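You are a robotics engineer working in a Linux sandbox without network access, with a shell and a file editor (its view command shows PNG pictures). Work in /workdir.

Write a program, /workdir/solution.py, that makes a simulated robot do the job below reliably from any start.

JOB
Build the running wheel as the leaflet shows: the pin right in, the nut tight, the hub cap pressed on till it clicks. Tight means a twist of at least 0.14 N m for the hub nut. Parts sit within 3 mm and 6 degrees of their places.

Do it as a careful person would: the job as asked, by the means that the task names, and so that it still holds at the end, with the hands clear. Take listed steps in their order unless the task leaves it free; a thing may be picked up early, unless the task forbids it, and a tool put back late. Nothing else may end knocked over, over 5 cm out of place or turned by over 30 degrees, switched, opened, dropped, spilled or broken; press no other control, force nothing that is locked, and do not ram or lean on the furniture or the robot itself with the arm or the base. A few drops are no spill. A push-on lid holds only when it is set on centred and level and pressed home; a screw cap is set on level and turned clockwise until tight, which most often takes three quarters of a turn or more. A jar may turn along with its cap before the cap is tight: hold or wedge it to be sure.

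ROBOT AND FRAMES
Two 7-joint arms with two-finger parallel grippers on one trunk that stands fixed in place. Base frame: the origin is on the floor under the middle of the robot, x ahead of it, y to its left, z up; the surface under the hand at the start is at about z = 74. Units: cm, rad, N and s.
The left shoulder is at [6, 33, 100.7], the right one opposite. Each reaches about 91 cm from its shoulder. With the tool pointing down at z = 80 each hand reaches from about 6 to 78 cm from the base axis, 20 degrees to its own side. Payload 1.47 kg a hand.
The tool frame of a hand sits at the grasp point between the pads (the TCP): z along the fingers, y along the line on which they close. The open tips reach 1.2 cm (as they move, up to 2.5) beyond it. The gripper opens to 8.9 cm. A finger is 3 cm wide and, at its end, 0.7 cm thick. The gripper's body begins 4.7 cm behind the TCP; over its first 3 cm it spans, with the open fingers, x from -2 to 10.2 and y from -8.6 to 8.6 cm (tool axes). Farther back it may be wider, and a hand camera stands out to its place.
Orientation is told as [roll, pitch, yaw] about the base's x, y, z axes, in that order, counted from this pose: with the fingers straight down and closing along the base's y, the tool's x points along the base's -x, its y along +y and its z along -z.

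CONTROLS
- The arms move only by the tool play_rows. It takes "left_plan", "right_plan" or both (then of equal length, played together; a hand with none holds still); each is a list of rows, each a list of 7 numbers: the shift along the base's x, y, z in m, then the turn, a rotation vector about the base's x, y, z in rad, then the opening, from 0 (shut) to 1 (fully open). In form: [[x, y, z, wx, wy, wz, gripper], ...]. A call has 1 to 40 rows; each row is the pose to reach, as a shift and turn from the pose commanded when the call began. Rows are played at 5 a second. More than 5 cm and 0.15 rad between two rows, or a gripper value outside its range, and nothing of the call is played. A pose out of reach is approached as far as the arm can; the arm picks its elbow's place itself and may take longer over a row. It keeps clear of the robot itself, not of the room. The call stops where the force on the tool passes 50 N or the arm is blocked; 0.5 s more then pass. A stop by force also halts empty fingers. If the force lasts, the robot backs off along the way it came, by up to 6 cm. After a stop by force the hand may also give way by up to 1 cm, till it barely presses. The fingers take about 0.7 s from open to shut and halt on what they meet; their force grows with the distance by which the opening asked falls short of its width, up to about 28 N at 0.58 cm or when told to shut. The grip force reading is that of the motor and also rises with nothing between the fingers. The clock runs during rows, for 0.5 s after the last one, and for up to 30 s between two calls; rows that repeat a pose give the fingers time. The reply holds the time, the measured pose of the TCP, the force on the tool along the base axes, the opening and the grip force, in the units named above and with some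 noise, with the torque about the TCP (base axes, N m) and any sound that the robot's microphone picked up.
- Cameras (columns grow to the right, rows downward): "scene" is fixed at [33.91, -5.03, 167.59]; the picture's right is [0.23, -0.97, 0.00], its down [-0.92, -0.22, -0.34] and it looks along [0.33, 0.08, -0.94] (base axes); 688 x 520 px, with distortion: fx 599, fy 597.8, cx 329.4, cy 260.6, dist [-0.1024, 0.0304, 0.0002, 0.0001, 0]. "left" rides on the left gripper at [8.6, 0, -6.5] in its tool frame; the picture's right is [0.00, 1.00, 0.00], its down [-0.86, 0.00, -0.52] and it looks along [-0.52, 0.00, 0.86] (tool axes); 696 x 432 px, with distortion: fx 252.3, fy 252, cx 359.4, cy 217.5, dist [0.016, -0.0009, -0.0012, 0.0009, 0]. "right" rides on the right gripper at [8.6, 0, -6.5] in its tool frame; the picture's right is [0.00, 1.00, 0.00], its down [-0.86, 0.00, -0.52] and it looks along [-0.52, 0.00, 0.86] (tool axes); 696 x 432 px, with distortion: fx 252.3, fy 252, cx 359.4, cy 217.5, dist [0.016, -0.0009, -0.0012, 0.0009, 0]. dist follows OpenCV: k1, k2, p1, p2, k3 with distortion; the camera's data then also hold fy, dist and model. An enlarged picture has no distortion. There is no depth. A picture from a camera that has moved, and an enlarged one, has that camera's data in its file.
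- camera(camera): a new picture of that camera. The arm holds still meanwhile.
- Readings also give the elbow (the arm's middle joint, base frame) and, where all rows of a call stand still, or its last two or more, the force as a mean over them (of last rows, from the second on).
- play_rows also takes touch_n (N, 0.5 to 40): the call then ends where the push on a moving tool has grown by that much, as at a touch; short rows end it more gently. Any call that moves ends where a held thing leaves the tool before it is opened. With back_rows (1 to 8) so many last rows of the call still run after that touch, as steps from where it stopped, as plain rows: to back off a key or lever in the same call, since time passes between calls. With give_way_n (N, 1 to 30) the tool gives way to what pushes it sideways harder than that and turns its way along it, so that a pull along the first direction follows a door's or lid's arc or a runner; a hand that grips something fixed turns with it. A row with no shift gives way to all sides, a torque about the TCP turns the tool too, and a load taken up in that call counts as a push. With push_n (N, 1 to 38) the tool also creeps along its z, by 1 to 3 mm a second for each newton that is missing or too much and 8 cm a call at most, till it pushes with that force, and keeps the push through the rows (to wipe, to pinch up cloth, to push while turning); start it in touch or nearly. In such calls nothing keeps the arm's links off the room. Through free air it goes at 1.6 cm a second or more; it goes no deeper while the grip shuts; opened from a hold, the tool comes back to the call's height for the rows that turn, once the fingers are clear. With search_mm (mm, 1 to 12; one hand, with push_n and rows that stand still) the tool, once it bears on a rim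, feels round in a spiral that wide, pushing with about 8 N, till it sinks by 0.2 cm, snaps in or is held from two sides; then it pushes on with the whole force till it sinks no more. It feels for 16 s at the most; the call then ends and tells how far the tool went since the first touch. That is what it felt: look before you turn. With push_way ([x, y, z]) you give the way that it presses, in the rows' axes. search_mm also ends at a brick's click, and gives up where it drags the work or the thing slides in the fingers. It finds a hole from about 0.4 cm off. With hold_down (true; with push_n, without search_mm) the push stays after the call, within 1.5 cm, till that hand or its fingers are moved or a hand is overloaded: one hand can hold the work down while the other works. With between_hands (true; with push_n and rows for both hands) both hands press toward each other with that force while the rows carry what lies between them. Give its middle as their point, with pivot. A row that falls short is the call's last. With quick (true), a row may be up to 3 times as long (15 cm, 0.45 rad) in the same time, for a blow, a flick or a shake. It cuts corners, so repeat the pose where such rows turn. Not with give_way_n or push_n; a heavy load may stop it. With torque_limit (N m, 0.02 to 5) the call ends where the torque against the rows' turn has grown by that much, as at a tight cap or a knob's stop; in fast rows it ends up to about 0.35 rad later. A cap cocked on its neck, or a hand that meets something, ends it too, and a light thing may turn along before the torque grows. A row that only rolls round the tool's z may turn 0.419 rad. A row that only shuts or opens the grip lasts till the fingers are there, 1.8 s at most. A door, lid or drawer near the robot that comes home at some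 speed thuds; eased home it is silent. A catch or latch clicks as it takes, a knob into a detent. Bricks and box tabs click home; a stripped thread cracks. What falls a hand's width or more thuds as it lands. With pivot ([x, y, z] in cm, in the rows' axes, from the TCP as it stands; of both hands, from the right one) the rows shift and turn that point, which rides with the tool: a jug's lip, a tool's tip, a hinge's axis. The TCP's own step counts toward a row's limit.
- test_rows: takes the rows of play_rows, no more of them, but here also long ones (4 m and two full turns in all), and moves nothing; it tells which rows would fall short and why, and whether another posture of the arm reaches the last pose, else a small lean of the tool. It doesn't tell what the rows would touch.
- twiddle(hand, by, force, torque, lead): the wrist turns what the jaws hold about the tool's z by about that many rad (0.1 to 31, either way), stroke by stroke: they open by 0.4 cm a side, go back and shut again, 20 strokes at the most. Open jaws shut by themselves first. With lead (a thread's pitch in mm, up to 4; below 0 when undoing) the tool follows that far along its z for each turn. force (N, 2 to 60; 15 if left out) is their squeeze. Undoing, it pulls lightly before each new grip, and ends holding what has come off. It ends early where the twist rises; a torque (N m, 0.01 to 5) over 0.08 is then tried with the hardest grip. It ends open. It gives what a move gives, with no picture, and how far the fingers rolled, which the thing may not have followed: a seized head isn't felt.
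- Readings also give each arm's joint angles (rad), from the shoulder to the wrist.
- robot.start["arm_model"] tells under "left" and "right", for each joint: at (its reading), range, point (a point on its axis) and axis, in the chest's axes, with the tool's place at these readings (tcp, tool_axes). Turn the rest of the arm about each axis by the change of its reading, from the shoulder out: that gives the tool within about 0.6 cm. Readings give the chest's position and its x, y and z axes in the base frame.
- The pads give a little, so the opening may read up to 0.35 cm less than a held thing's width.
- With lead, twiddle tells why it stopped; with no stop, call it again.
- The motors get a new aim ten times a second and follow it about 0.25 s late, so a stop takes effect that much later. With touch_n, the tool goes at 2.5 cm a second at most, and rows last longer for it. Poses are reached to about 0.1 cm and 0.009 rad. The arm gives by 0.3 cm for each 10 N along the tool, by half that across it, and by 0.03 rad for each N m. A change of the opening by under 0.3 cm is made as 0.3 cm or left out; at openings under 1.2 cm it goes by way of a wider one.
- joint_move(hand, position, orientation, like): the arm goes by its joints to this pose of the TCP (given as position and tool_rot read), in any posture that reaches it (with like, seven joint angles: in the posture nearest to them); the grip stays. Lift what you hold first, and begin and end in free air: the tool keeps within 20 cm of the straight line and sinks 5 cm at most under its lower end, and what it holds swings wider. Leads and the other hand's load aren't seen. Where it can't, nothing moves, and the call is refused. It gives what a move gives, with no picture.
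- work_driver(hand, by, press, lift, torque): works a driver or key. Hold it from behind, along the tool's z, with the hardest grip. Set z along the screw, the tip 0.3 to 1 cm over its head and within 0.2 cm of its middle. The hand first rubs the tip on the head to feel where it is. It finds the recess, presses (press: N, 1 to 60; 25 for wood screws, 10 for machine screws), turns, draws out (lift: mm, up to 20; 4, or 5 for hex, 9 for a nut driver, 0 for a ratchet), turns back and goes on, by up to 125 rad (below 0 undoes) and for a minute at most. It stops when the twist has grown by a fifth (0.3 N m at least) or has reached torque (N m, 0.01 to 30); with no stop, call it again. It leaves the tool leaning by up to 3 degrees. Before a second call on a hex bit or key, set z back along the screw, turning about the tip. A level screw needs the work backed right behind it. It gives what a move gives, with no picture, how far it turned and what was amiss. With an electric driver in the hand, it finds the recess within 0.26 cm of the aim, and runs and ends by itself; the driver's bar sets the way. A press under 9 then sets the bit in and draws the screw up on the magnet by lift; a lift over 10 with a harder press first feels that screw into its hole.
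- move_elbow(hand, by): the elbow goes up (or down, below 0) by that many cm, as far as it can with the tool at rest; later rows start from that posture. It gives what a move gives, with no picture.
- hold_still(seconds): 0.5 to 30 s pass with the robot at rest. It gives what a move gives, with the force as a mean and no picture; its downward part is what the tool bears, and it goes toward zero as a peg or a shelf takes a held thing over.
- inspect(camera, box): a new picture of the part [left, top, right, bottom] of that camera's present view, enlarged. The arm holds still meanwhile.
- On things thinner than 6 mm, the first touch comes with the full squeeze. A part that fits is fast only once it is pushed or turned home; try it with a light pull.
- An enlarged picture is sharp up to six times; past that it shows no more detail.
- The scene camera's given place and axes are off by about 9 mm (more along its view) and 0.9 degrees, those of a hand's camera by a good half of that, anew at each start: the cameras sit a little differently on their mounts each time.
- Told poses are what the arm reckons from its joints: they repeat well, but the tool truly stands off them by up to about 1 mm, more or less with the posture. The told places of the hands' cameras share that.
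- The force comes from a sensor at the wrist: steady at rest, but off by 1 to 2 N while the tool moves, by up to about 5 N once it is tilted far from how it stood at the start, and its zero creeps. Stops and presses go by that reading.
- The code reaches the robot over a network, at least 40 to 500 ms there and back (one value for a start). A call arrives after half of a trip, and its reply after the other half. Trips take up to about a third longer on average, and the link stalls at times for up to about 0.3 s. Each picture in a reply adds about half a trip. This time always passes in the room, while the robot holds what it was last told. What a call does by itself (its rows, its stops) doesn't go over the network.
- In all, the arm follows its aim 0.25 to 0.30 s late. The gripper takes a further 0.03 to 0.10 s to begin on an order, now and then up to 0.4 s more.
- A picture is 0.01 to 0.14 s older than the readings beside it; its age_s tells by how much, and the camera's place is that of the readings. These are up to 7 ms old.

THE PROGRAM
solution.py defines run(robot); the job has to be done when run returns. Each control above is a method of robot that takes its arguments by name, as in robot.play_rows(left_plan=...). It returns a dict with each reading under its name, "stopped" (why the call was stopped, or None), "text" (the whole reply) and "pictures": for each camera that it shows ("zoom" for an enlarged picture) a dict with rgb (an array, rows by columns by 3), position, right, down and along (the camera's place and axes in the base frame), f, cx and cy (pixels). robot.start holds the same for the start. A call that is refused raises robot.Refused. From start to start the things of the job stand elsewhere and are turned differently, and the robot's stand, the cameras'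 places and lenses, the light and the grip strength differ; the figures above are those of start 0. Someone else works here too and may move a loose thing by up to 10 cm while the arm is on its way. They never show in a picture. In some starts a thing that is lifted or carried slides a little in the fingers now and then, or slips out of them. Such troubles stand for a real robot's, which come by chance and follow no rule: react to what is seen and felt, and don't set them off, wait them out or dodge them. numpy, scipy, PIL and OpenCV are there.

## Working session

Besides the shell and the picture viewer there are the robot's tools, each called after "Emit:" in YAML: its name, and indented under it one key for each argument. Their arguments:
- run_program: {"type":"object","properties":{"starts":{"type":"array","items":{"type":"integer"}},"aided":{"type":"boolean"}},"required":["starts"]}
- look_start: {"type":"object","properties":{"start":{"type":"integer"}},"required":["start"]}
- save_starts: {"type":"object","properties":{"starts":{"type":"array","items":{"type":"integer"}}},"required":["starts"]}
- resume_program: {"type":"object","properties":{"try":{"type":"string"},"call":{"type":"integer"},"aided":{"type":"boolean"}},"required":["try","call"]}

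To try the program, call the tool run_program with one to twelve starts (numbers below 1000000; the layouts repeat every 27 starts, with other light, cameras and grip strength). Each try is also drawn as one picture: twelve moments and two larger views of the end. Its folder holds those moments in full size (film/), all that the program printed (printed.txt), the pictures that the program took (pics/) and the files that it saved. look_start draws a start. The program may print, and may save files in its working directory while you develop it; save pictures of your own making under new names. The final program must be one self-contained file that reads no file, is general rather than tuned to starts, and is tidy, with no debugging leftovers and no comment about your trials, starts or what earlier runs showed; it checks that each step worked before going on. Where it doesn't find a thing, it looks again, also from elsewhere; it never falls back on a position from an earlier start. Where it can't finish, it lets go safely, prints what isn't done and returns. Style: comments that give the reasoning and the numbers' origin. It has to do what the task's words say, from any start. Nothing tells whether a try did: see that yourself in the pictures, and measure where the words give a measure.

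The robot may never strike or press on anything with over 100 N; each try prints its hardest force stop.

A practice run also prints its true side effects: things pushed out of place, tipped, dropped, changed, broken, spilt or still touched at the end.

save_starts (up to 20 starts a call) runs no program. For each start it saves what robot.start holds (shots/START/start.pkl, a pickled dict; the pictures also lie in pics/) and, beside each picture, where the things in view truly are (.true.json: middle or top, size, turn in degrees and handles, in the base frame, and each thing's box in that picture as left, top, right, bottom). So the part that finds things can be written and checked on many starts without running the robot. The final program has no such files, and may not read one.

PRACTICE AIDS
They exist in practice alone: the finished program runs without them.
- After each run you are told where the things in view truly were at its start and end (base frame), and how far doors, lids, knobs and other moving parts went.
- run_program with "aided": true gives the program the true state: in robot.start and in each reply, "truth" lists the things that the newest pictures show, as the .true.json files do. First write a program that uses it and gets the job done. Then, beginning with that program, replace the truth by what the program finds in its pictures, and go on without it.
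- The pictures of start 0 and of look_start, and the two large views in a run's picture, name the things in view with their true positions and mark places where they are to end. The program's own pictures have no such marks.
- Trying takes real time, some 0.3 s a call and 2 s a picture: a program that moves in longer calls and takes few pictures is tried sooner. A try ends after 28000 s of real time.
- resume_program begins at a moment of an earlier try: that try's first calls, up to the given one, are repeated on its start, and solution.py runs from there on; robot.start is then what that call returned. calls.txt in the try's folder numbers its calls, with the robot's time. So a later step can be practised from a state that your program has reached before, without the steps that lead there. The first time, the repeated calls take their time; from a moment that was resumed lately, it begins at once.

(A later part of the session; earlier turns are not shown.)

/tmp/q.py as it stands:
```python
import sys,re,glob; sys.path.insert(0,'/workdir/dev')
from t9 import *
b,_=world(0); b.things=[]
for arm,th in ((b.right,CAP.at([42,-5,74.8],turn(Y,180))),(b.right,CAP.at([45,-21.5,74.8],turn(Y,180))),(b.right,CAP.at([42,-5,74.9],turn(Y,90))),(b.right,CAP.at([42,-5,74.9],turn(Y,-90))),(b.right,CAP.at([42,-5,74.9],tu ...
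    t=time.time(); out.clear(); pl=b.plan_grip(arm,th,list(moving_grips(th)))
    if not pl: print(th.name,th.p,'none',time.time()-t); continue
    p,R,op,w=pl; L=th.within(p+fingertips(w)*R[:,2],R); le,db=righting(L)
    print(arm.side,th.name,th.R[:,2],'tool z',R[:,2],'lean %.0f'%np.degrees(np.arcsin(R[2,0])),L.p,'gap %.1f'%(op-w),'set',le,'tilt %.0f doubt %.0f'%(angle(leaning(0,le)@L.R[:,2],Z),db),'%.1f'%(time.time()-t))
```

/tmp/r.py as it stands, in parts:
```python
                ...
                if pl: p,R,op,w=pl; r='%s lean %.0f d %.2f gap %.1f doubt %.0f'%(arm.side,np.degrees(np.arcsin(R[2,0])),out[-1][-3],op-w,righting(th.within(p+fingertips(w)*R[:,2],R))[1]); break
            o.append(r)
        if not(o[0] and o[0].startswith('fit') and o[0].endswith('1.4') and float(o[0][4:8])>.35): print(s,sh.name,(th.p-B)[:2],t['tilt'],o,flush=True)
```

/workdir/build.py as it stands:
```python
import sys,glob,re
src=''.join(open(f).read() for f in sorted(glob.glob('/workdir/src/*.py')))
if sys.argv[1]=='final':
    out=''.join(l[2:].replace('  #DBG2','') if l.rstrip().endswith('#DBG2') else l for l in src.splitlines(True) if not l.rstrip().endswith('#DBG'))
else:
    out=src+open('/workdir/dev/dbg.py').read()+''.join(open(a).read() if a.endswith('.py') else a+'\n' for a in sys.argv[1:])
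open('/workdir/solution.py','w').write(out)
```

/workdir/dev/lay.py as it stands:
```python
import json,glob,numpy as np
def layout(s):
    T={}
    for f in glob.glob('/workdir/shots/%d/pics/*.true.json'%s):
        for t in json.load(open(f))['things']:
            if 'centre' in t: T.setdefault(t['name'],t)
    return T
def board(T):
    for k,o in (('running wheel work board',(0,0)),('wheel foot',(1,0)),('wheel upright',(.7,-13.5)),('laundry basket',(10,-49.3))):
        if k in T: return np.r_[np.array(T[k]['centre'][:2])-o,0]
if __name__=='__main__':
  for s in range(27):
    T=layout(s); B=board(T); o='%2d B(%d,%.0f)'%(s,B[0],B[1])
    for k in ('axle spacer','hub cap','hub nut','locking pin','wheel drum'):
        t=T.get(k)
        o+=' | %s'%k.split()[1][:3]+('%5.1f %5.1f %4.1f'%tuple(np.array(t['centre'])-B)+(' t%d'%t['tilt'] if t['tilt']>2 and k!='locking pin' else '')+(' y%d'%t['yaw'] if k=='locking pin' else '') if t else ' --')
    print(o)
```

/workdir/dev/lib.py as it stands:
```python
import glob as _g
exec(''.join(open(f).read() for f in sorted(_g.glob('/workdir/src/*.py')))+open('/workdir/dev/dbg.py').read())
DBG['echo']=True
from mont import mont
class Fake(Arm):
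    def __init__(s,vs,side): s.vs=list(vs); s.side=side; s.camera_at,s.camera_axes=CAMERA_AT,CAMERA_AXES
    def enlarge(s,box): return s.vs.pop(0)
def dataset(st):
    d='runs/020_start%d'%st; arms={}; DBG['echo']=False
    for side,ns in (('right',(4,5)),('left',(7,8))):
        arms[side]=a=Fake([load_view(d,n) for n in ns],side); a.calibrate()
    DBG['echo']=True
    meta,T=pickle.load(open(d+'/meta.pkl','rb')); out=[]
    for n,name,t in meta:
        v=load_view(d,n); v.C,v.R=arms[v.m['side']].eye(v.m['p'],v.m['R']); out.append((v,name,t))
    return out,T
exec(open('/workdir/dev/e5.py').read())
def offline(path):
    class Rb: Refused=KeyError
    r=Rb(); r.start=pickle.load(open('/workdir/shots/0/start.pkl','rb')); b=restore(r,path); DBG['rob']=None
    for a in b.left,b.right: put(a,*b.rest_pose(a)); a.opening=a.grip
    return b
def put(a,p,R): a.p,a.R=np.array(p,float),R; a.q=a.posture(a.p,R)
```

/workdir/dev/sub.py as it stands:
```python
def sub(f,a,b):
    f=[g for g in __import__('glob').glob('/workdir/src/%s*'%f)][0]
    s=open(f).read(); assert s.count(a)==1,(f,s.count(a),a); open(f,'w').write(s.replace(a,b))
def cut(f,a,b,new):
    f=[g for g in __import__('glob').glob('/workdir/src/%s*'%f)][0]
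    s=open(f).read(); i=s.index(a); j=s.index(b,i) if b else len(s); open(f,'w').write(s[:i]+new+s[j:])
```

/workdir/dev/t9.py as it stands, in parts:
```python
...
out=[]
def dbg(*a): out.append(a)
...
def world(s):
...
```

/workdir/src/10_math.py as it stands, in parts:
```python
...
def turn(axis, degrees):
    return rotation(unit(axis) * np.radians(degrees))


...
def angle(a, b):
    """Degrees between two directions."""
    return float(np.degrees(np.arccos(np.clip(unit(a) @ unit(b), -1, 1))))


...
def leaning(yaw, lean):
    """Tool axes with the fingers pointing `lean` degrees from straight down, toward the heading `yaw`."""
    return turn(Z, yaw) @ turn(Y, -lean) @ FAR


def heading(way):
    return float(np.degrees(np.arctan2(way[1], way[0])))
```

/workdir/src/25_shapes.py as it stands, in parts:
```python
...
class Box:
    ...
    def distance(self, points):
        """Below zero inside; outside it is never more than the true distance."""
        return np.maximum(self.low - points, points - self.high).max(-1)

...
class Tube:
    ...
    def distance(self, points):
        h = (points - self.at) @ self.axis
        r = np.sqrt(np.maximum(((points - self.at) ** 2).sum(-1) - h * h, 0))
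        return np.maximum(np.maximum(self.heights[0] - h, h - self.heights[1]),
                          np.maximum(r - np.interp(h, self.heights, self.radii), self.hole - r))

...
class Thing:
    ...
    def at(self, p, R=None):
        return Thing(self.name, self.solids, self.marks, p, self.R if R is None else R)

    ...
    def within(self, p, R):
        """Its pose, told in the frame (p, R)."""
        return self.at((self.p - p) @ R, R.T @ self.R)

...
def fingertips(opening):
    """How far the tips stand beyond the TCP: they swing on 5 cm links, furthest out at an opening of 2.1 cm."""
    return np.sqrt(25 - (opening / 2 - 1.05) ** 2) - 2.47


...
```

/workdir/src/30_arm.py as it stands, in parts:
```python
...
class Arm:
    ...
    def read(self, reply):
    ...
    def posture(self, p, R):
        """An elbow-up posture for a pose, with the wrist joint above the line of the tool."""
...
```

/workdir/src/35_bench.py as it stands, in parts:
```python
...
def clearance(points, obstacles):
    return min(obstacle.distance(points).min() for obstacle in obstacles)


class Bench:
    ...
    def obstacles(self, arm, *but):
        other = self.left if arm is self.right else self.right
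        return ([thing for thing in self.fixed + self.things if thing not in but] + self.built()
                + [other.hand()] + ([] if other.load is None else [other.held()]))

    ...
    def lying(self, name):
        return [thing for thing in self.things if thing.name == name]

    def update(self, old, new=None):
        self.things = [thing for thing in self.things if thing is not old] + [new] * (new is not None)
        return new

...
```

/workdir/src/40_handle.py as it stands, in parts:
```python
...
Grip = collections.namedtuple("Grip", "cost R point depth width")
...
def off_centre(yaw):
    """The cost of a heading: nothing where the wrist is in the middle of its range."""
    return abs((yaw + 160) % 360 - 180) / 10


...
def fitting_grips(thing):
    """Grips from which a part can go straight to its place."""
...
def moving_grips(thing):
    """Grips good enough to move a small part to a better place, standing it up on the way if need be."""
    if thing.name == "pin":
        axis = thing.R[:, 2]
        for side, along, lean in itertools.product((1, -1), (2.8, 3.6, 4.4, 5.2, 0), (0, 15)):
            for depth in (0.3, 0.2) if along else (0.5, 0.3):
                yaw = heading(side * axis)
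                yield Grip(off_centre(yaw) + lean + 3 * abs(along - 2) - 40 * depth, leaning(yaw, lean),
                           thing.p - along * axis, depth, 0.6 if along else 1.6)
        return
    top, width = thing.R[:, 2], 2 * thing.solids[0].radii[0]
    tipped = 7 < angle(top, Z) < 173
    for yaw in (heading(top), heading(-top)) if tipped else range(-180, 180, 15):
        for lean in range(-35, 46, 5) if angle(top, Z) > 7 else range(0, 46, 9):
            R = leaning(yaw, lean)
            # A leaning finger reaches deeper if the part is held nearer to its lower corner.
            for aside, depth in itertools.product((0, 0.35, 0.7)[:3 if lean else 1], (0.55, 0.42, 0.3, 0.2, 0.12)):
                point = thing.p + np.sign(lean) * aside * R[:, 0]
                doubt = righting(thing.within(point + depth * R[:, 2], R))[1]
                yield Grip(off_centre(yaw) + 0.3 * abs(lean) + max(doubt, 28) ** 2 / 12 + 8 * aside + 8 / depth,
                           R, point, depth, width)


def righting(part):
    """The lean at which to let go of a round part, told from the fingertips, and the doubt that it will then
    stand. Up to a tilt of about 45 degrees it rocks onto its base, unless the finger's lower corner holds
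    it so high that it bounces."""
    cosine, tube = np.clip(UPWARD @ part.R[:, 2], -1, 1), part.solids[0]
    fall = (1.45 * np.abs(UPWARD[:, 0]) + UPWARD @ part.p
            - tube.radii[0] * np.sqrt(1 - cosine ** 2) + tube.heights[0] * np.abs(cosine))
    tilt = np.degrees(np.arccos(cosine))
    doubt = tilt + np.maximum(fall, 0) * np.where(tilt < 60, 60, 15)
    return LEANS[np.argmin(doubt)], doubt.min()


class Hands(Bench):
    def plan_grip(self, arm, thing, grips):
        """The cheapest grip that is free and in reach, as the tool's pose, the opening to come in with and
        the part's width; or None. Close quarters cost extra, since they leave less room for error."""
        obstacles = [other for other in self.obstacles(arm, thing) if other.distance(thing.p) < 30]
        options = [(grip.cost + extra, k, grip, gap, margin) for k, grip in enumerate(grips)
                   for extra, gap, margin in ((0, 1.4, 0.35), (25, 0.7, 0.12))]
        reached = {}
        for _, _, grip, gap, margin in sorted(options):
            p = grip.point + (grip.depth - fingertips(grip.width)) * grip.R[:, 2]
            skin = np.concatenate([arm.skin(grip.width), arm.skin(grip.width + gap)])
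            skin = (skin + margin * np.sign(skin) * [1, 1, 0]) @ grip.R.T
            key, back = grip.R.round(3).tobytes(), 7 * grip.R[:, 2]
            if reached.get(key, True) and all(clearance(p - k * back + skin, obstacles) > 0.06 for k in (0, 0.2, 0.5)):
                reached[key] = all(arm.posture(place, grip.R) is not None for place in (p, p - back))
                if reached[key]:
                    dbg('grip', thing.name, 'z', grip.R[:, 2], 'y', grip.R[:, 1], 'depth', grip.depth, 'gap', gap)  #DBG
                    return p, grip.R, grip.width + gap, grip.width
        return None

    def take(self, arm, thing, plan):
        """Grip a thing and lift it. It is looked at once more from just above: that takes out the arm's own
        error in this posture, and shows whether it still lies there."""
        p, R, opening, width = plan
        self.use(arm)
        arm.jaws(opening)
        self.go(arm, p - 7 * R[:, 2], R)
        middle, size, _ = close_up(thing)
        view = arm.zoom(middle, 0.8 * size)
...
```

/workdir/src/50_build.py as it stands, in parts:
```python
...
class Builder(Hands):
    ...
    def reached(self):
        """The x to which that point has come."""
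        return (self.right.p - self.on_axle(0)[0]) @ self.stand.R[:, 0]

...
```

```bash
cd /workdir && python3 - <<'E'
import sys; sys.path.insert(0,'dev')
from sub import *
cut('40','''    top, width = thing.R[:, 2], 2 * thing.solids[0].radii[0]''','def righting','''    top, tube = thing.R[:, 2], thing.solids[0]
    if 7 < angle(top, Z) < 173:     # on its side, it has to be held past its middle
        yaws, point, depths, needed = (heading(top), heading(-top)), thing.p, (0.55, 0.42, 0.3, 0.2, 0.12), 8
    else:
        point = thing.p + max(tube.heights * top[2]) * Z
        yaws, depths, needed = range(-180, 180, 20), (1, 0.75, 0.55, 0.4, 0.27), 16
    for yaw, lean in itertools.product(yaws, range(-35, 46, 5) if angle(top, Z) > 7 else range(0, 46, 9)):
        R = leaning(yaw, lean)
        # A leaning finger reaches deeper if the part is held nearer to its lower corner.
        for aside, depth in itertools.product((0, 0.35, 0.7)[:3 if lean else 1], depths):
            middle = point + np.sign(lean) * aside * R[:, 0]
            doubt = max(righting(thing.within(middle + depth * R[:, 2], R))[1], 28)
            yield Grip(off_centre(yaw) + 0.3 * abs(lean) + doubt ** 2 / 12 + 8 * aside + needed / depth,
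                       R, middle, depth, 2 * tube.radii[0])


''')
cut('40','''        reached = {}
''','''                    dbg('grip',''','''        reached = {}

        def free(points):
            for k, other in enumerate(obstacles):
                if other.distance(points).min() < 0.06:
                    obstacles.insert(0, obstacles.pop(k))       # it is likely to block the next grip as well
                    return False
            return True

        @functools.cache
        def widened(width, gap, margin):
            skin = np.concatenate([arm.skin(width), arm.skin(width + gap)])
            return skin + margin * np.sign(skin) * [1, 1, 0]

        for _, _, grip, gap, margin in sorted(options):
            p = grip.point + (grip.depth - fingertips(grip.width)) * grip.R[:, 2]
            key, back, skin = grip.R.round(3).tobytes(), 7 * grip.R[:, 2], widened(grip.width, gap, margin) @ grip.R.T
            if reached.get(key, True) and all(free(p - k * back + skin) for k in (0, 0.2, 0.5)):
                reached[key] = all(arm.posture(place, grip.R) is not None for place in (p, p - back))
                if reached[key]:
''')
E
sed -i "s/if not(o\[0\] and/if not(o[0] and/; s/        o=\[\]/        o=[]; t0=time.time()/; s/t\['tilt'\],o,flush=True/t['tilt'],o,'%.0fs'%(time.time()-t0),flush=True/; s/            o.append(r)/            o.append(r)\n            if r: break/" /tmp/r.py; timeout 560 python3 /tmp/r.py;  python3 /tmp/q.py | cut -c1-130
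```

```text
0 spacer [10.9  2.1] 0 ['left lean 0 d 0.75 gap 1.4 doubt 0'] 4s
1 spacer [11.5 -5.3] 0 ['right lean 18 d 0.75 gap 1.4 doubt 0'] 1s
1 nut [ -0.9 -33.5] 0 ['fit 0.11 1.4'] 0s
2 spacer [ 11.1 -18.4] 0 ['right lean 9 d 0.75 gap 1.4 doubt 0'] 1s
2 cap [-11.3 -35.7] 0 ['fit 0.40 0.7'] 0s
3 spacer [ 14. -17.] 0 ['right lean 18 d 0.75 gap 1.4 doubt 0'] 3s
3 cap [-17.  -26.2] 180 ['right lean -35 d 0.27 gap 1.4 doubt 99'] 0s
4 spacer [11.7 -4.1] 0 ['right lean 36 d 0.55 gap 1.4 doubt 0'] 2s
5 cap [-17.8 -30.7] 180 ['right lean -35 d 0.27 gap 1.4 doubt 99'] 0s
7 spacer [ 12.6 -14.1] 0 ['right lean 18 d 0.75 gap 1.4 doubt 0'] 3s
8 spacer [ 13.2 -15.4] 0 ['right lean 9 d 0.75 gap 1.4 doubt 0'] 2s
8 nut [ -7.5 -35.5] 0 ['right lean 0 d 0.40 gap 1.4 doubt 0'] 0s
9 spacer [ 12.  -22.9] 0 ['right lean 18 d 0.75 gap 1.4 doubt 0'] 3s
10 spacer [14.4  1.4] 0 ['left lean 9 d 0.75 gap 1.4 doubt 0'] 6s
12 spacer [11.1  1.6] 0 ['left lean 0 d 1.00 gap 1.4 doubt 0'] 5s
13 spacer [13.6 -5. ] 0 ['right lean 27 d 0.55 gap 1.4 doubt 0'] 3s
13 nut [  1.2 -32.7] 0 ['fit 0.11 1.4'] 0s
14 spacer [ 16.4 -15.4] 90 ['right lean 20 d 0.30 gap 1.4 doubt 60'] 0s
15 spacer [16.3 -5.1] 90 ['left lean 20 d 0.30 gap 1.4 doubt 60'] 1s
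15 cap [-12.1 -35.2] 89 ['right lean -20 d 0.20 gap 1.4 doubt 28'] 0s
16 spacer [ 15.9 -14.5] 0 ['right lean 36 d 0.55 gap 1.4 doubt 0'] 1s
16 nut [ -1.7 -32.9] 0 ['fit 0.24 1.4'] 0s
18 spacer [12.4 -2.6] 0 ['right lean 36 d 0.55 gap 0.7 doubt 0'] 5s
19 spacer [ 12.5 -19.5] 0 ['right lean 9 d 0.75 gap 1.4 doubt 0'] 2s
22 spacer [ 13.3 -11.7] 0 ['right lean 27 d 0.55 gap 1.4 doubt 0'] 4s
22 nut [  3.3 -32.6] 0 ['fit 0.11 1.4'] 0s
23 cap [ -8.9 -35.3] 0 ['right lean 18 d 0.40 gap 1.4 doubt 0'] 1s
25 spacer [10.1  2.2] 0 [None, 'left lean 9 d 0.75 gap 1.4 doubt 0'] 13s
26 spacer [ 13.6 -18.9] 0 ['right lean 18 d 0.75 gap 1.4 doubt 0'] 3s
26 nut [ -7.5 -35.1] 20 [None, None] 2s
right cap [ 0.  0. -1.] tool z [-0.54 -0.2  -0.82] lean -35 [0.46 0.   0.39] gap 1.4 set 50 tilt 95 doubt 99 0.3
right cap [ 0.  0. -1.] tool z [-0.54 -0.2  -0.82] lean -35 [0.46 0.   0.39] gap 1.4 set 50 tilt 95 doubt 99 0.2
right cap [1. 0. 0.] tool z [-0.34  0.   -0.94] lean -20 [-0.   0.  -0.2] gap 1.4 set 42 tilt 28 doubt 28 0.0
right cap [-1.  0.  0.] tool z [ 0.34 -0.   -0.94] lean -20 [-0.  -0.  -0.2] gap 1.4 set 42 tilt 28 doubt 28 0.1
right cap [ 0. -1.  0.] tool z [-0.    0.34 -0.94] lean -20 [ 0.   0.  -0.2] gap 1.4 set 42 tilt 28 doubt 28 0.0
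right cap [0. 1. 0.] tool z [-0.   -0.34 -0.94] lean -20 [ 0.  -0.  -0.2] gap 1.4 set 42 tilt 28 doubt 28 0.0
right spacer [ 0. -1.  0.] tool z [ 0.    0.64 -0.77] lean 40 [-0.7  0.  -0.2] gap 0.7 set -19 tilt 31 doubt 31 0.1
right nut [ 0. -1.  0.] tool z [-0.    0.5  -0.87] lean -30 [-0.    0.   -0.55] gap 1.4 set 33 tilt 27 doubt 27 0.1
right bearing [ 0. -1.  0.] tool z [ 0.    0.71 -0.71] lean 45 [-0.7  0.  -0.3] gap 1.4 set -14 tilt 31 doubt 31 0.1
```

```bash
cd /workdir && python3 - <<'E'
import sys; sys.path.insert(0,'dev')
from sub import *
sub('40','''    if 7 < angle(top, Z) < 173:     #''','''    if 30 < angle(top, Z) < 150:    #''')
sub('40','''point = thing.p + max(tube.heights * top[2]) * Z''','''point = thing.point(0, 0, tube.heights[int(top[2] > 0)])''')
E
cat > /tmp/r3.py <<'E'
import sys,re,glob,cProfile; sys.path.insert(0,'/workdir/dev')
from t9 import *
b,_=world(26); T=layout(26); print(T['hub nut']); old=b.lying('nut')[0]
for yaw in -90,-70,-110:
    th=old=b.update(old,old.at(old.p,turn(Z,yaw)@turn(Y,20))); out.clear()
    print(clearance(th.skin(.2),b.fixed),b.plan_grip(b.right,th,fitting_grips(th)) is None,b.plan_grip(b.right,th,list(moving_grips(th))) is None,out)
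E
python3 /tmp/r3.py; grep -h ' nut' runs/034_start53/log.txt | head -5 | cut -c1-150
```

```text
{'name': 'hub nut', 'centre': [60.5, -25.8, 74.9], 'size': [2.9, 2.9, 1.4], 'yaw': 15.0, 'tilt': 20, 'foot_top_z': [73.7, 76.2], 'box': [504, 304, 524, 324]}
-0.23691820907986028 True False [('grip', 'nut', 'z', array([ 0.,  0., -1.]), 'y', array([ 0., -1.,  0.]), 'depth', 0.55, 'gap', 1.4)]
-0.3122727104206575 True False [('grip', 'nut', 'z', array([ 0.,  0., -1.]), 'y', array([ 0., -1.,  0.]), 'depth', 0.55, 'gap', 1.4)]
-0.3139419731640771 True False [('grip', 'nut', 'z', array([ 0.,  0., -1.]), 'y', array([ 0., -1.,  0.]), 'depth', 0.55, 'gap', 1.4)]
[22] survey drum(68,31) foot(73,9) upright(61,-4) pin(54,-15) nut(61,-26) washer(76,-19) washer(76,-12) bearing(69,-19) bearing(69,-12) cap(50,-22) sp
```

```bash
cd /workdir && python3 - <<'E'
import re,glob,numpy as np
for d in sorted(glob.glob('runs/03[2-5]_*')):
    calls=dict((int(l.split()[0]),l.split()[1]) for l in open(d+'/wall.txt')) if glob.glob(d+'/wall.txt') else {}
    F=[]
    for m in re.finditer(r'\[(\d+)\] (\S+) r p\[([^\]]*)\] z\[([^\]]*)\].*? F\[([^\]]*)\]',open(d+'/moves.txt').read()):
        if calls.get(int(m[1]))=='hold_still' and float(m[4].split()[0])>.95 and float(m[3].split()[0])<56: F.append([float(m[2]),*map(float,m[5].split())])
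    if F: F=np.array(F); print(d[5:],len(F),F[0].round(1),F[-1].round(1))
E
```

```text
033_start4 2 [371.7  -0.7  -0.5  -1.7] [454.6  -1.   -0.8  -2.3]
034_start32 13 [ 1.611e+02  0.000e+00 -2.000e-01 -1.000e-01] [ 7.646e+02  2.000e-01 -1.500e+00 -5.000e-01]
034_start41 13 [181.6  -0.3   0.4  -0.9] [ 9.812e+02 -4.000e-01  4.000e-01 -1.000e+00]
034_start42 8 [ 1.512e+02 -6.000e-01 -1.000e-01  5.000e-01] [ 5.333e+02 -1.000e-01 -5.000e-01  7.000e-01]
034_start53 3 [144.6   0.4   0.7   0.4] [ 4.835e+02  4.000e-01  1.000e-01 -2.000e-01]
034_start7 12 [ 1.622e+02  8.000e-01 -2.000e-01 -1.000e-01] [ 1.2426e+03  2.0000e-01 -5.0000e-01 -3.0000e-01]
035_start27 4 [ 2.147e+02 -1.000e-01 -0.000e+00 -3.000e-01] [ 3.165e+02 -1.000e-01 -1.000e-01 -4.000e-01]
035_start32 4 [ 1.708e+02 -1.000e-01 -3.000e-01 -3.000e-01] [ 6.309e+02 -3.000e-01 -1.200e+00 -6.000e-01]
035_start42 7 [143.4  -0.9  -0.3   0.7] [ 4.859e+02 -3.000e-01 -5.000e-01  4.000e-01]
035_start8 4 [137.3   1.2  -0.3  -0.9] [250.4   1.   -0.4  -0.8]
```

```bash
cd /workdir && sed -i "s/'%d %s %.1f %.1f %s\\\\n'%(s.n,k,\*DBG\['dt'\],r.get('time'))/'%d %s %.1f %.1f %s %s\\\\n'%(s.n,k,*DBG['dt'],r.get('time'),time.strftime('%H:%M:%S'))/" dev/dbg.py && grep -c strftime dev/dbg.py
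python3 build.py dev/e5.py && python3 -c "import solution"; cp -r src /tmp/src_036
```

```text
1
```

Emit:
run_program:
  starts: [2703,2718,2706,2714,2716,2726,2705,2725]
  aided: true

```text
start 2703: the program ran to its end; ended at 1128 s after 670 calls; force stops 0; side effects: none; picture: runs/036_start2703/film.png
truly, at the start (base frame, cm): wheel upright middle [63.7, 0.8, 79.8], turned -90.0 degrees; locking pin middle [51.8, -1.3, 76.1], turned -90.0 degrees; nylon washer middle [70.5, -7.2, 75.9], turned -90.0 degrees; nylon washer middle [70.5, -13.7, 75.9], turned -90.0 degrees; axle spacer middle [77.0, -2.7, 75.5], turned -7.0 degrees; ball bearing middle [64.5, -7.2, 76.0], turned -90.0 degrees; ball bearing middle [64.5, -13.7, 76.0], turned -90.0 degrees; wheel drum middle [58.6, 35.4, 78.0], turned -162.0 degrees; hub nut middle [58.6, -11.3, 75.6], turned 40.0 degrees; hub cap middle [46.0, -11.9, 74.8], turned -150.0 degrees; wheel foot middle [64.0, 14.3, 77.1], turned -90.0 degrees; running wheel work board middle [63.0, 14.3, 75.1], turned -90.0 degrees
truly, at the end (base frame, cm): wheel upright middle [65.2, 14.5, 83.1], turned -91.0 degrees; locking pin middle [68.5, 13.3, 77.7], turned -91.0 degrees; nylon washer middle [63.8, 14.5, 88.4], turned -90.0 degrees; axle spacer middle [66.7, 14.5, 88.5], turned -92.0 degrees; ball bearing middle [65.7, 14.5, 88.5], turned -90.0 degrees; ball bearing middle [64.4, 14.5, 88.4], turned -90.0 degrees; wheel drum middle [62.8, 14.5, 88.3], turned 88.0 degrees; hub nut middle [62.9, 14.5, 88.4], turned 90.0 degrees; hub cap middle [61.3, 14.5, 88.4], turned -91.0 degrees; blue t-shirt middle [73.3, -33.7, 77.5], its own corners (two of the hem, then the upper outer ends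) [[65.5, -34.4, 74.5], [72.7, -33.4, 74.5], [78.3, -43.8, 74.5], [67.9, -26.1, 74.5]], the middle of its top edge [81.8, -36.1, 74.9], 20% lying open; laundry basket middle [73.0, -35.0, 78.0], turned -90.0 degrees

start 2718: the program ran to its end; ended at 1431 s after 724 calls; force stops 0; side effects: none; picture: runs/036_start2718/film.png
truly, at the start (base frame, cm): wheel upright middle [63.7, 0.8, 79.8], turned -90.0 degrees; locking pin middle [47.1, 0.5, 74.6], turned -91.0 degrees; nylon washer middle [70.5, -7.2, 75.9], turned -90.0 degrees; nylon washer middle [70.5, -13.7, 75.9], turned -90.0 degrees; axle spacer middle [75.4, 11.7, 75.5], turned 56.0 degrees; ball bearing middle [64.5, -7.2, 76.0], turned -90.0 degrees; ball bearing middle [64.5, -13.7, 76.0], turned -90.0 degrees; wheel drum middle [64.0, 35.8, 78.0], turned -90.0 degrees; hub nut middle [56.1, -15.6, 75.6], turned -62.0 degrees; hub cap middle [38.8, -10.8, 74.8], turned 163.0 degrees; running wheel work board middle [63.0, 14.3, 75.1], turned -90.0 degrees; wheel foot middle [64.0, 14.3, 77.1], turned -90.0 degrees; blue t-shirt middle [73.2, -33.7, 77.5], its own corners (two of the hem, then the upper outer ends) [[65.5, -34.4, 74.5], [72.7, -33.5, 74.5], [78.3, -43.8, 74.5], [67.8, -26.2, 74.5]], the middle of its top edge [81.8, -36.1, 74.9], 20% lying open; laundry basket middle [73.0, -35.0, 78.0], turned -90.0 degrees
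truly, at the end (base frame, cm): wheel upright middle [65.8, 14.8, 83.1], turned -93.0 degrees; locking pin middle [69.0, 13.5, 77.7], turned -93.0 degrees; nylon washer middle [68.0, 14.7, 88.4], turned -92.0 degrees; nylon washer middle [64.3, 14.8, 88.4], turned -92.0 degrees; axle spacer middle [67.2, 14.7, 88.5], turned 98.0 degrees; ball bearing middle [66.3, 14.8, 88.4], turned -93.0 degrees; ball bearing middle [65.0, 14.8, 88.4], turned -92.0 degrees; wheel drum middle [63.3, 14.9, 88.3], turned -91.0 degrees; hub nut middle [63.4, 14.9, 88.4], turned -93.0 degrees; hub cap middle [61.9, 15.0, 88.4], turned 86.0 degrees; blue t-shirt middle [73.2, -33.7, 77.5], its own corners (two of the hem, then the upper outer ends) [[65.5, -34.4, 74.5], [72.7, -33.5, 74.5], [78.3, -43.8, 74.5], [67.8, -26.2, 74.5]], the middle of its top edge [81.8, -36.1, 74.9], 20% lying open; laundry basket middle [73.0, -35.0, 78.0], turned -90.0 degrees

start 2706: the program ran to its end; ended at 382 s after 283 calls; force stops 0; side effects: none; picture: runs/036_start2706/film.png
truly, at the start (base frame, cm): wheel upright middle [68.7, 0.8, 79.8], turned -90.0 degrees; locking pin middle [50.6, -7.6, 74.6], turned 75.0 degrees; nylon washer middle [75.5, -7.2, 75.9], turned -90.0 degrees; nylon washer middle [75.5, -13.7, 75.9], turned -90.0 degrees; axle spacer middle [63.5, -7.2, 75.5], turned -90.0 degrees; ball bearing middle [69.5, -7.2, 76.0], turned -90.0 degrees; ball bearing middle [69.5, -13.7, 76.0], turned -90.0 degrees; wheel drum middle [65.7, 36.1, 78.0], turned -117.0 degrees; hub nut middle [65.3, -10.9, 75.6], turned -77.0 degrees; hub cap middle [54.7, -19.6, 75.7], turned -113.0 degrees; running wheel work board middle [68.0, 14.3, 75.1],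 turned -90.0 degrees; wheel foot middle [69.0, 14.3, 77.1], turned -90.0 degrees
truly, at the end (base frame, cm): wheel upright middle [69.9, 14.2, 83.2], turned -90.0 degrees; locking pin middle [40.9, 0.6, 74.6], turned 2.0 degrees; nylon washer middle [75.5, -7.2, 75.9], turned -90.0 degrees; nylon washer middle [75.5, -13.7, 75.9], turned -90.0 degrees; axle spacer middle [63.5, -7.2, 75.5], turned -90.0 degrees; ball bearing middle [69.5, -7.2, 76.0], turned -90.0 degrees; ball bearing middle [69.5, -13.7, 76.0], turned -90.0 degrees; wheel drum middle [65.7, 36.1, 78.0], turned -117.0 degrees; hub nut middle [65.3, -10.9, 75.6], turned -77.0 degrees; hub cap middle [54.7, -19.6, 75.7], turned -113.0 degrees
Stopped: the right arm does not reach [73.  1. 88.]. Not done: the pin right in; the washer on the axle; the spacer on the axle; the bearing on the axle; the drum on the axle; the bearing on the axle; the washer on the axle; the nut tight; the hub cap clicked on.

start 2714: the program ran to its end; ended at 1288 s after 763 calls; force stops 0; side effects: none; picture: runs/036_start2714/film.png
truly, at the start (base frame, cm): wheel upright middle [63.7, -4.2, 79.8], turned -90.0 degrees; locking pin middle [47.9, -12.0, 75.1], turned -108.0 degrees; nylon washer middle [70.5, -12.2, 75.9], turned -90.0 degrees; nylon washer middle [70.5, -18.7, 75.9], turned -90.0 degrees; axle spacer middle [79.4, -6.1, 74.8], turned 96.0 degrees; ball bearing middle [64.5, -12.2, 76.0], turned -90.0 degrees; ball bearing middle [64.5, -18.7, 76.0], turned -90.0 degrees; wheel drum middle [67.0, 31.5, 78.0], turned -124.0 degrees; hub nut middle [63.2, -23.2, 75.6], turned 179.0 degrees; hub cap middle [53.0, -24.1, 75.7], turned -106.0 degrees; running wheel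 work board middle [63.0, 9.3, 75.1], turned -90.0 degrees; wheel foot middle [64.0, 9.3, 77.1], turned -90.0 degrees; blue t-shirt middle [73.2, -38.7, 77.5], its own corners (two of the hem, then the upper outer ends) [[65.5, -39.4, 74.5], [72.7, -38.5, 74.5], [78.3, -48.8, 74.5], [67.8, -31.2, 74.5]], the middle of its top edge [81.8, -41.1, 74.9], 20% lying open
truly, at the end (base frame, cm): wheel upright middle [64.9, 9.1, 83.1], turned -90.0 degrees; locking pin middle [68.2, 8.0, 77.7], turned -90.0 degrees; nylon washer middle [63.4, 9.1, 88.4], turned -90.0 degrees; axle spacer middle [66.3, 9.1, 88.5], turned -91.0 degrees; ball bearing middle [65.4, 9.1, 88.4], turned -88.0 degrees; ball bearing middle [64.1, 9.1, 88.4], turned -90.0 degrees; wheel drum middle [62.4, 9.1, 88.3], turned 84.0 degrees; hub nut middle [62.5, 9.1, 88.4], turned 88.0 degrees; hub cap middle [61.0, 9.1, 88.4], turned -90.0 degrees; blue t-shirt middle [73.2, -38.7, 77.5], its own corners (two of the hem, then the upper outer ends) [[65.5, -39.4, 74.5], [72.7, -38.5, 74.5], [78.3, -48.8, 74.5], [67.8, -31.2, 74.5]], the middle of its top edge [81.8, -41.1, 74.9], 20% lying open

start 2716: the program ran to its end; ended at 1171 s after 689 calls; force stops 0; side effects: none; picture: runs/036_start2716/film.png
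truly, at the start (base frame, cm): wheel upright middle [68.7, -4.2, 79.8], turned -90.0 degrees; locking pin middle [56.2, -13.8, 75.5], turned 1.0 degrees; nylon washer middle [75.5, -12.2, 75.9], turned -90.0 degrees; nylon washer middle [75.5, -18.7, 75.9], turned -90.0 degrees; axle spacer middle [83.9, -5.2, 74.6], turned 76.0 degrees; ball bearing middle [69.5, -12.2, 76.0], turned -90.0 degrees; ball bearing middle [69.5, -18.7, 76.0], turned -90.0 degrees; wheel drum middle [69.0, 30.8, 78.0], turned -90.0 degrees; hub nut middle [66.3, -23.6, 75.6], turned 63.0 degrees; hub cap middle [49.8, -17.4, 74.8], turned -79.0 degrees; running wheel work board middle [68.0, 9.3, 75.1], turned -90.0 degrees; wheel foot middle [69.0, 9.3, 77.1], turned -90.0 degrees
truly, at the end (base frame, cm): wheel upright middle [69.6, 10.2, 83.1], turned -92.0 degrees; locking pin middle [72.8, 8.9, 77.7], turned -91.0 degrees; nylon washer middle [71.8, 10.1, 88.5], turned -91.0 degrees; axle spacer middle [71.0, 10.1, 88.5], turned 89.0 degrees; ball bearing middle [68.7, 10.2, 88.4], turned -92.0 degrees; ball bearing middle [70.0, 10.1, 88.4], turned -91.0 degrees; wheel drum middle [67.1, 10.2, 88.3], turned -89.0 degrees; hub nut middle [67.2, 10.2, 88.4], turned 94.0 degrees; hub cap middle [65.7, 10.3, 88.4], turned -91.0 degrees

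start 2726: the program ran to its end; ended at 1322 s after 704 calls; force stops 1, the hardest at 50 N; side effects: none; picture: runs/036_start2726/film.png
truly, at the start (base frame, cm): wheel upright middle [68.7, -4.2, 79.8], turned -90.0 degrees; locking pin middle [54.9, -11.6, 75.5], turned -107.0 degrees; nylon washer middle [75.5, -12.2, 75.9], turned -90.0 degrees; nylon washer middle [75.5, -18.7, 75.9], turned -90.0 degrees; axle spacer middle [81.6, -9.6, 75.5], turned -4.0 degrees; ball bearing middle [69.5, -12.2, 76.0], turned -90.0 degrees; ball bearing middle [69.5, -18.7, 76.0], turned -90.0 degrees; wheel drum middle [69.0, 30.8, 78.0], turned -90.0 degrees; hub nut middle [60.5, -25.8, 74.9], turned 15.0 degrees; hub cap middle [50.1, -21.6, 74.8], turned 122.0 degrees; running wheel work board middle [68.0, 9.3, 75.1], turned -90.0 degrees; wheel foot middle [69.0, 9.3, 77.1], turned -90.0 degrees
truly, at the end (base frame, cm): wheel upright middle [70.1, 9.9, 83.2], turned -91.0 degrees; locking pin middle [73.3, 8.7, 77.7], turned -91.0 degrees; nylon washer middle [68.6, 9.9, 88.4], turned -90.0 degrees; axle spacer middle [71.5, 9.9, 88.5], turned -92.0 degrees; ball bearing middle [69.2, 9.9, 88.4], turned -90.0 degrees; ball bearing middle [70.5, 9.9, 88.5], turned -91.0 degrees; wheel drum middle [67.6, 9.9, 88.3], turned -85.0 degrees; hub nut middle [67.7, 9.9, 88.4], turned 89.0 degrees; hub cap middle [66.2, 10.0, 88.4], turned 89.0 degrees

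start 2705: the program ran to its end; ended at 1287 s after 691 calls; force stops 0; side effects: none; picture: runs/036_start2705/film.png
truly, at the start (base frame, cm): wheel upright middle [63.7, -4.2, 79.8], turned -90.0 degrees; locking pin middle [46.0, -3.7, 74.6], turned -69.0 degrees; nylon washer middle [70.5, -12.2, 75.9], turned -90.0 degrees; nylon washer middle [70.5, -18.7, 75.9], turned -90.0 degrees; axle spacer middle [59.5, -9.4, 75.5], turned -85.0 degrees; ball bearing middle [64.5, -12.2, 76.0], turned -90.0 degrees; ball bearing middle [64.5, -18.7, 76.0], turned -90.0 degrees; wheel drum middle [59.3, 31.0, 78.0], turned 89.0 degrees; hub nut middle [60.3, -20.9, 75.6], turned -16.0 degrees; hub cap middle [45.2, -21.5, 74.8], turned -89.0 degrees; running wheel work board middle [63.0, 9.3, 75.1], turned -90.0 degrees; wheel foot middle [64.0, 9.3, 77.1], turned -90.0 degrees; blue t-shirt middle [73.2, -38.7, 77.5], its own corners (two of the hem, then the upper outer ends) [[65.5, -39.4, 74.5], [72.7, -38.5, 74.5], [78.3, -48.8, 74.5], [67.8, -31.2, 74.5]], the middle of its top edge [81.8, -41.1, 74.9], 20% lying open; laundry basket middle [73.0, -40.0, 78.0], turned -90.0 degrees
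truly, at the end (base frame, cm): wheel upright middle [65.0, 9.2, 83.1], turned -91.0 degrees; locking pin middle [68.3, 8.0, 77.7], turned -90.0 degrees; nylon washer middle [67.2, 9.2, 88.5], turned -91.0 degrees; nylon washer middle [63.6, 9.2, 88.4], turned -90.0 degrees; axle spacer middle [66.4, 9.2, 88.5], turned -90.0 degrees; ball bearing middle [65.5, 9.2, 88.4], turned -92.0 degrees; ball bearing middle [64.2, 9.2, 88.4], turned -91.0 degrees; wheel drum middle [62.5, 9.2, 88.3], turned 92.0 degrees; hub nut middle [62.7, 9.2, 88.4], turned -92.0 degrees; hub cap middle [61.1, 9.3, 88.4], turned -91.0 degrees; blue t-shirt middle [73.2, -38.7, 77.5], its own corners (two of the hem, then the upper outer ends) [[65.5, -39.4, 74.5], [72.7, -38.5, 74.5], [78.3, -48.8, 74.5], [67.8, -31.2, 74.5]], the middle of its top edge [81.8, -41.1, 74.9], 20% lying open

start 2725: the program ran to its end; ended at 1179 s after 666 calls; force stops 0; side effects: none; picture: runs/036_start2725/film.png
truly, at the start (base frame, cm): wheel upright middle [68.7, -4.2, 79.8], turned -90.0 degrees; locking pin middle [46.3, -7.8, 74.6], turned -100.0 degrees; nylon washer middle [75.5, -12.2, 75.9], turned -90.0 degrees; nylon washer middle [75.5, -18.7, 75.9], turned -90.0 degrees; axle spacer middle [78.1, 11.5, 75.5], turned 167.0 degrees; ball bearing middle [69.5, -12.2, 76.0], turned -90.0 degrees; ball bearing middle [69.5, -18.7, 76.0], turned -90.0 degrees; wheel drum middle [63.9, 31.3, 78.0], turned -77.0 degrees; hub nut middle [65.0, -18.0, 75.6], turned -118.0 degrees; hub cap middle [51.6, -25.1, 74.8], turned -71.0 degrees; running wheel work board middle [68.0, 9.3, 75.1], turned -90.0 degrees; wheel foot middle [69.0, 9.3, 77.1], turned -90.0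 degrees
truly, at the end (base frame, cm): wheel upright middle [68.8, 9.6, 83.2], turned -90.0 degrees; locking pin middle [72.1, 8.6, 77.7], turned -90.0 degrees; nylon washer middle [59.5, 8.0, 75.1], turned 157.0 degrees; nylon washer middle [71.1, 9.6, 88.5], turned -90.0 degrees; ball bearing middle [68.1, 9.6, 88.4], turned -90.0 degrees; ball bearing middle [69.4, 9.6, 88.5], turned -89.0 degrees; wheel drum middle [66.4, 9.6, 88.3], turned -89.0 degrees; hub nut middle [65.1, -18.0, 75.6], turned -118.0 degrees; hub cap middle [51.6, -25.1, 74.8], turned -71.0 degrees
Stopped: neither hand can get at the washer. Not done: the washer on the axle; the nut tight; the hub cap clicked on.
```

```bash
cd /workdir; for d in runs/036_*; do echo $d $(head -1 $d/wall.txt | cut -d' ' -f6) $(tail -n1 $d/wall.txt | cut -d' ' -f6) $(awk '{a+=$3;b+=$4} END {print a,b}' $d/wall.txt); grep 'TROUBLE' $d/log.txt | cut -c1-150 | head -8; grep -o '^\[[0-9]*\]\|heard:.*\|leant.*\|force.*passed.*' $d/moves.txt | grep -B1 'heard\|leant\|passed' | grep -v '^--' | paste - - | cut -c1-100 | head -6; done
```

```text
runs/036_start2703 12:46:15 13:54:02 65 4002.2
[553] TROUBLE the nut is not tight
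[656]	heard: snap
runs/036_start2705 12:46:17 13:58:17 67.9 4255.1
[569] TROUBLE the nut is not tight
[675]	heard: snap
runs/036_start2706 12:46:04 12:57:56 23 690.1
[88] TROUBLE the pin slipped out of the fingers
[163] TROUBLE the right arm does not reach [73.  1. 88.]
[218] TROUBLE the pin slipped out of the fingers
[244] TROUBLE the pin slipped out of the fingers
[273] TROUBLE the right arm does not reach [73.  1. 88.]
[273] TROUBLE the right arm does not reach [73.  1. 88.]
[88]	heard: thud | stopped in row 4 (right hand): the held thing left the tool; the commanded pose i
runs/036_start2714 12:46:03 13:56:39 95.6 4138.5
[222] TROUBLE the fingers did not close on the spacer
[242] TROUBLE neither hand can get at the spacer
[249] TROUBLE neither hand can get at the spacer
[256] TROUBLE neither hand can get at the spacer
[689] TROUBLE the nut is not tight
[749]	heard: snap
runs/036_start2716 12:46:03 13:50:14 52.2 3799.8
[608] TROUBLE the nut is not tight
[676]	heard: snap
runs/036_start2718 12:46:14 13:56:28 87.4 4126.1
[105] TROUBLE neither hand can get at the pin
[426] TROUBLE the right arm was stopped on its way: stopped (right hand): the held thing left the tool; the commanded pose is now the measured one
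[629] TROUBLE the nut is not tight
[423]	heard: thud
[698]	heard: snap
runs/036_start2725 12:46:14 13:40:48 112.7 3161.4
[213] TROUBLE the washer slipped out of the fingers
[244] TROUBLE the right arm was stopped on its way: stopped (right hand): the held thing left the tool; the commanded pose is now the measured one
[282] TROUBLE no free way for the right arm to [59.  8. 85.]
[612] TROUBLE neither hand can get at the washer
[619] TROUBLE neither hand can get at the washer
[626] TROUBLE neither hand can get at the washer
[633] TROUBLE neither hand can get at the washer
[640] TROUBLE neither hand can get at the washer
runs/036_start2726 12:46:04 14:04:20 85 4611.8
[353] TROUBLE the drum is not where it was
[577] TROUBLE the fingers did not close on the nut
[628] TROUBLE the nut is not tight
[576]	force on the tool passed its limit at 50 N (the readings are from after the stop); the command
[686]	heard: snap
```

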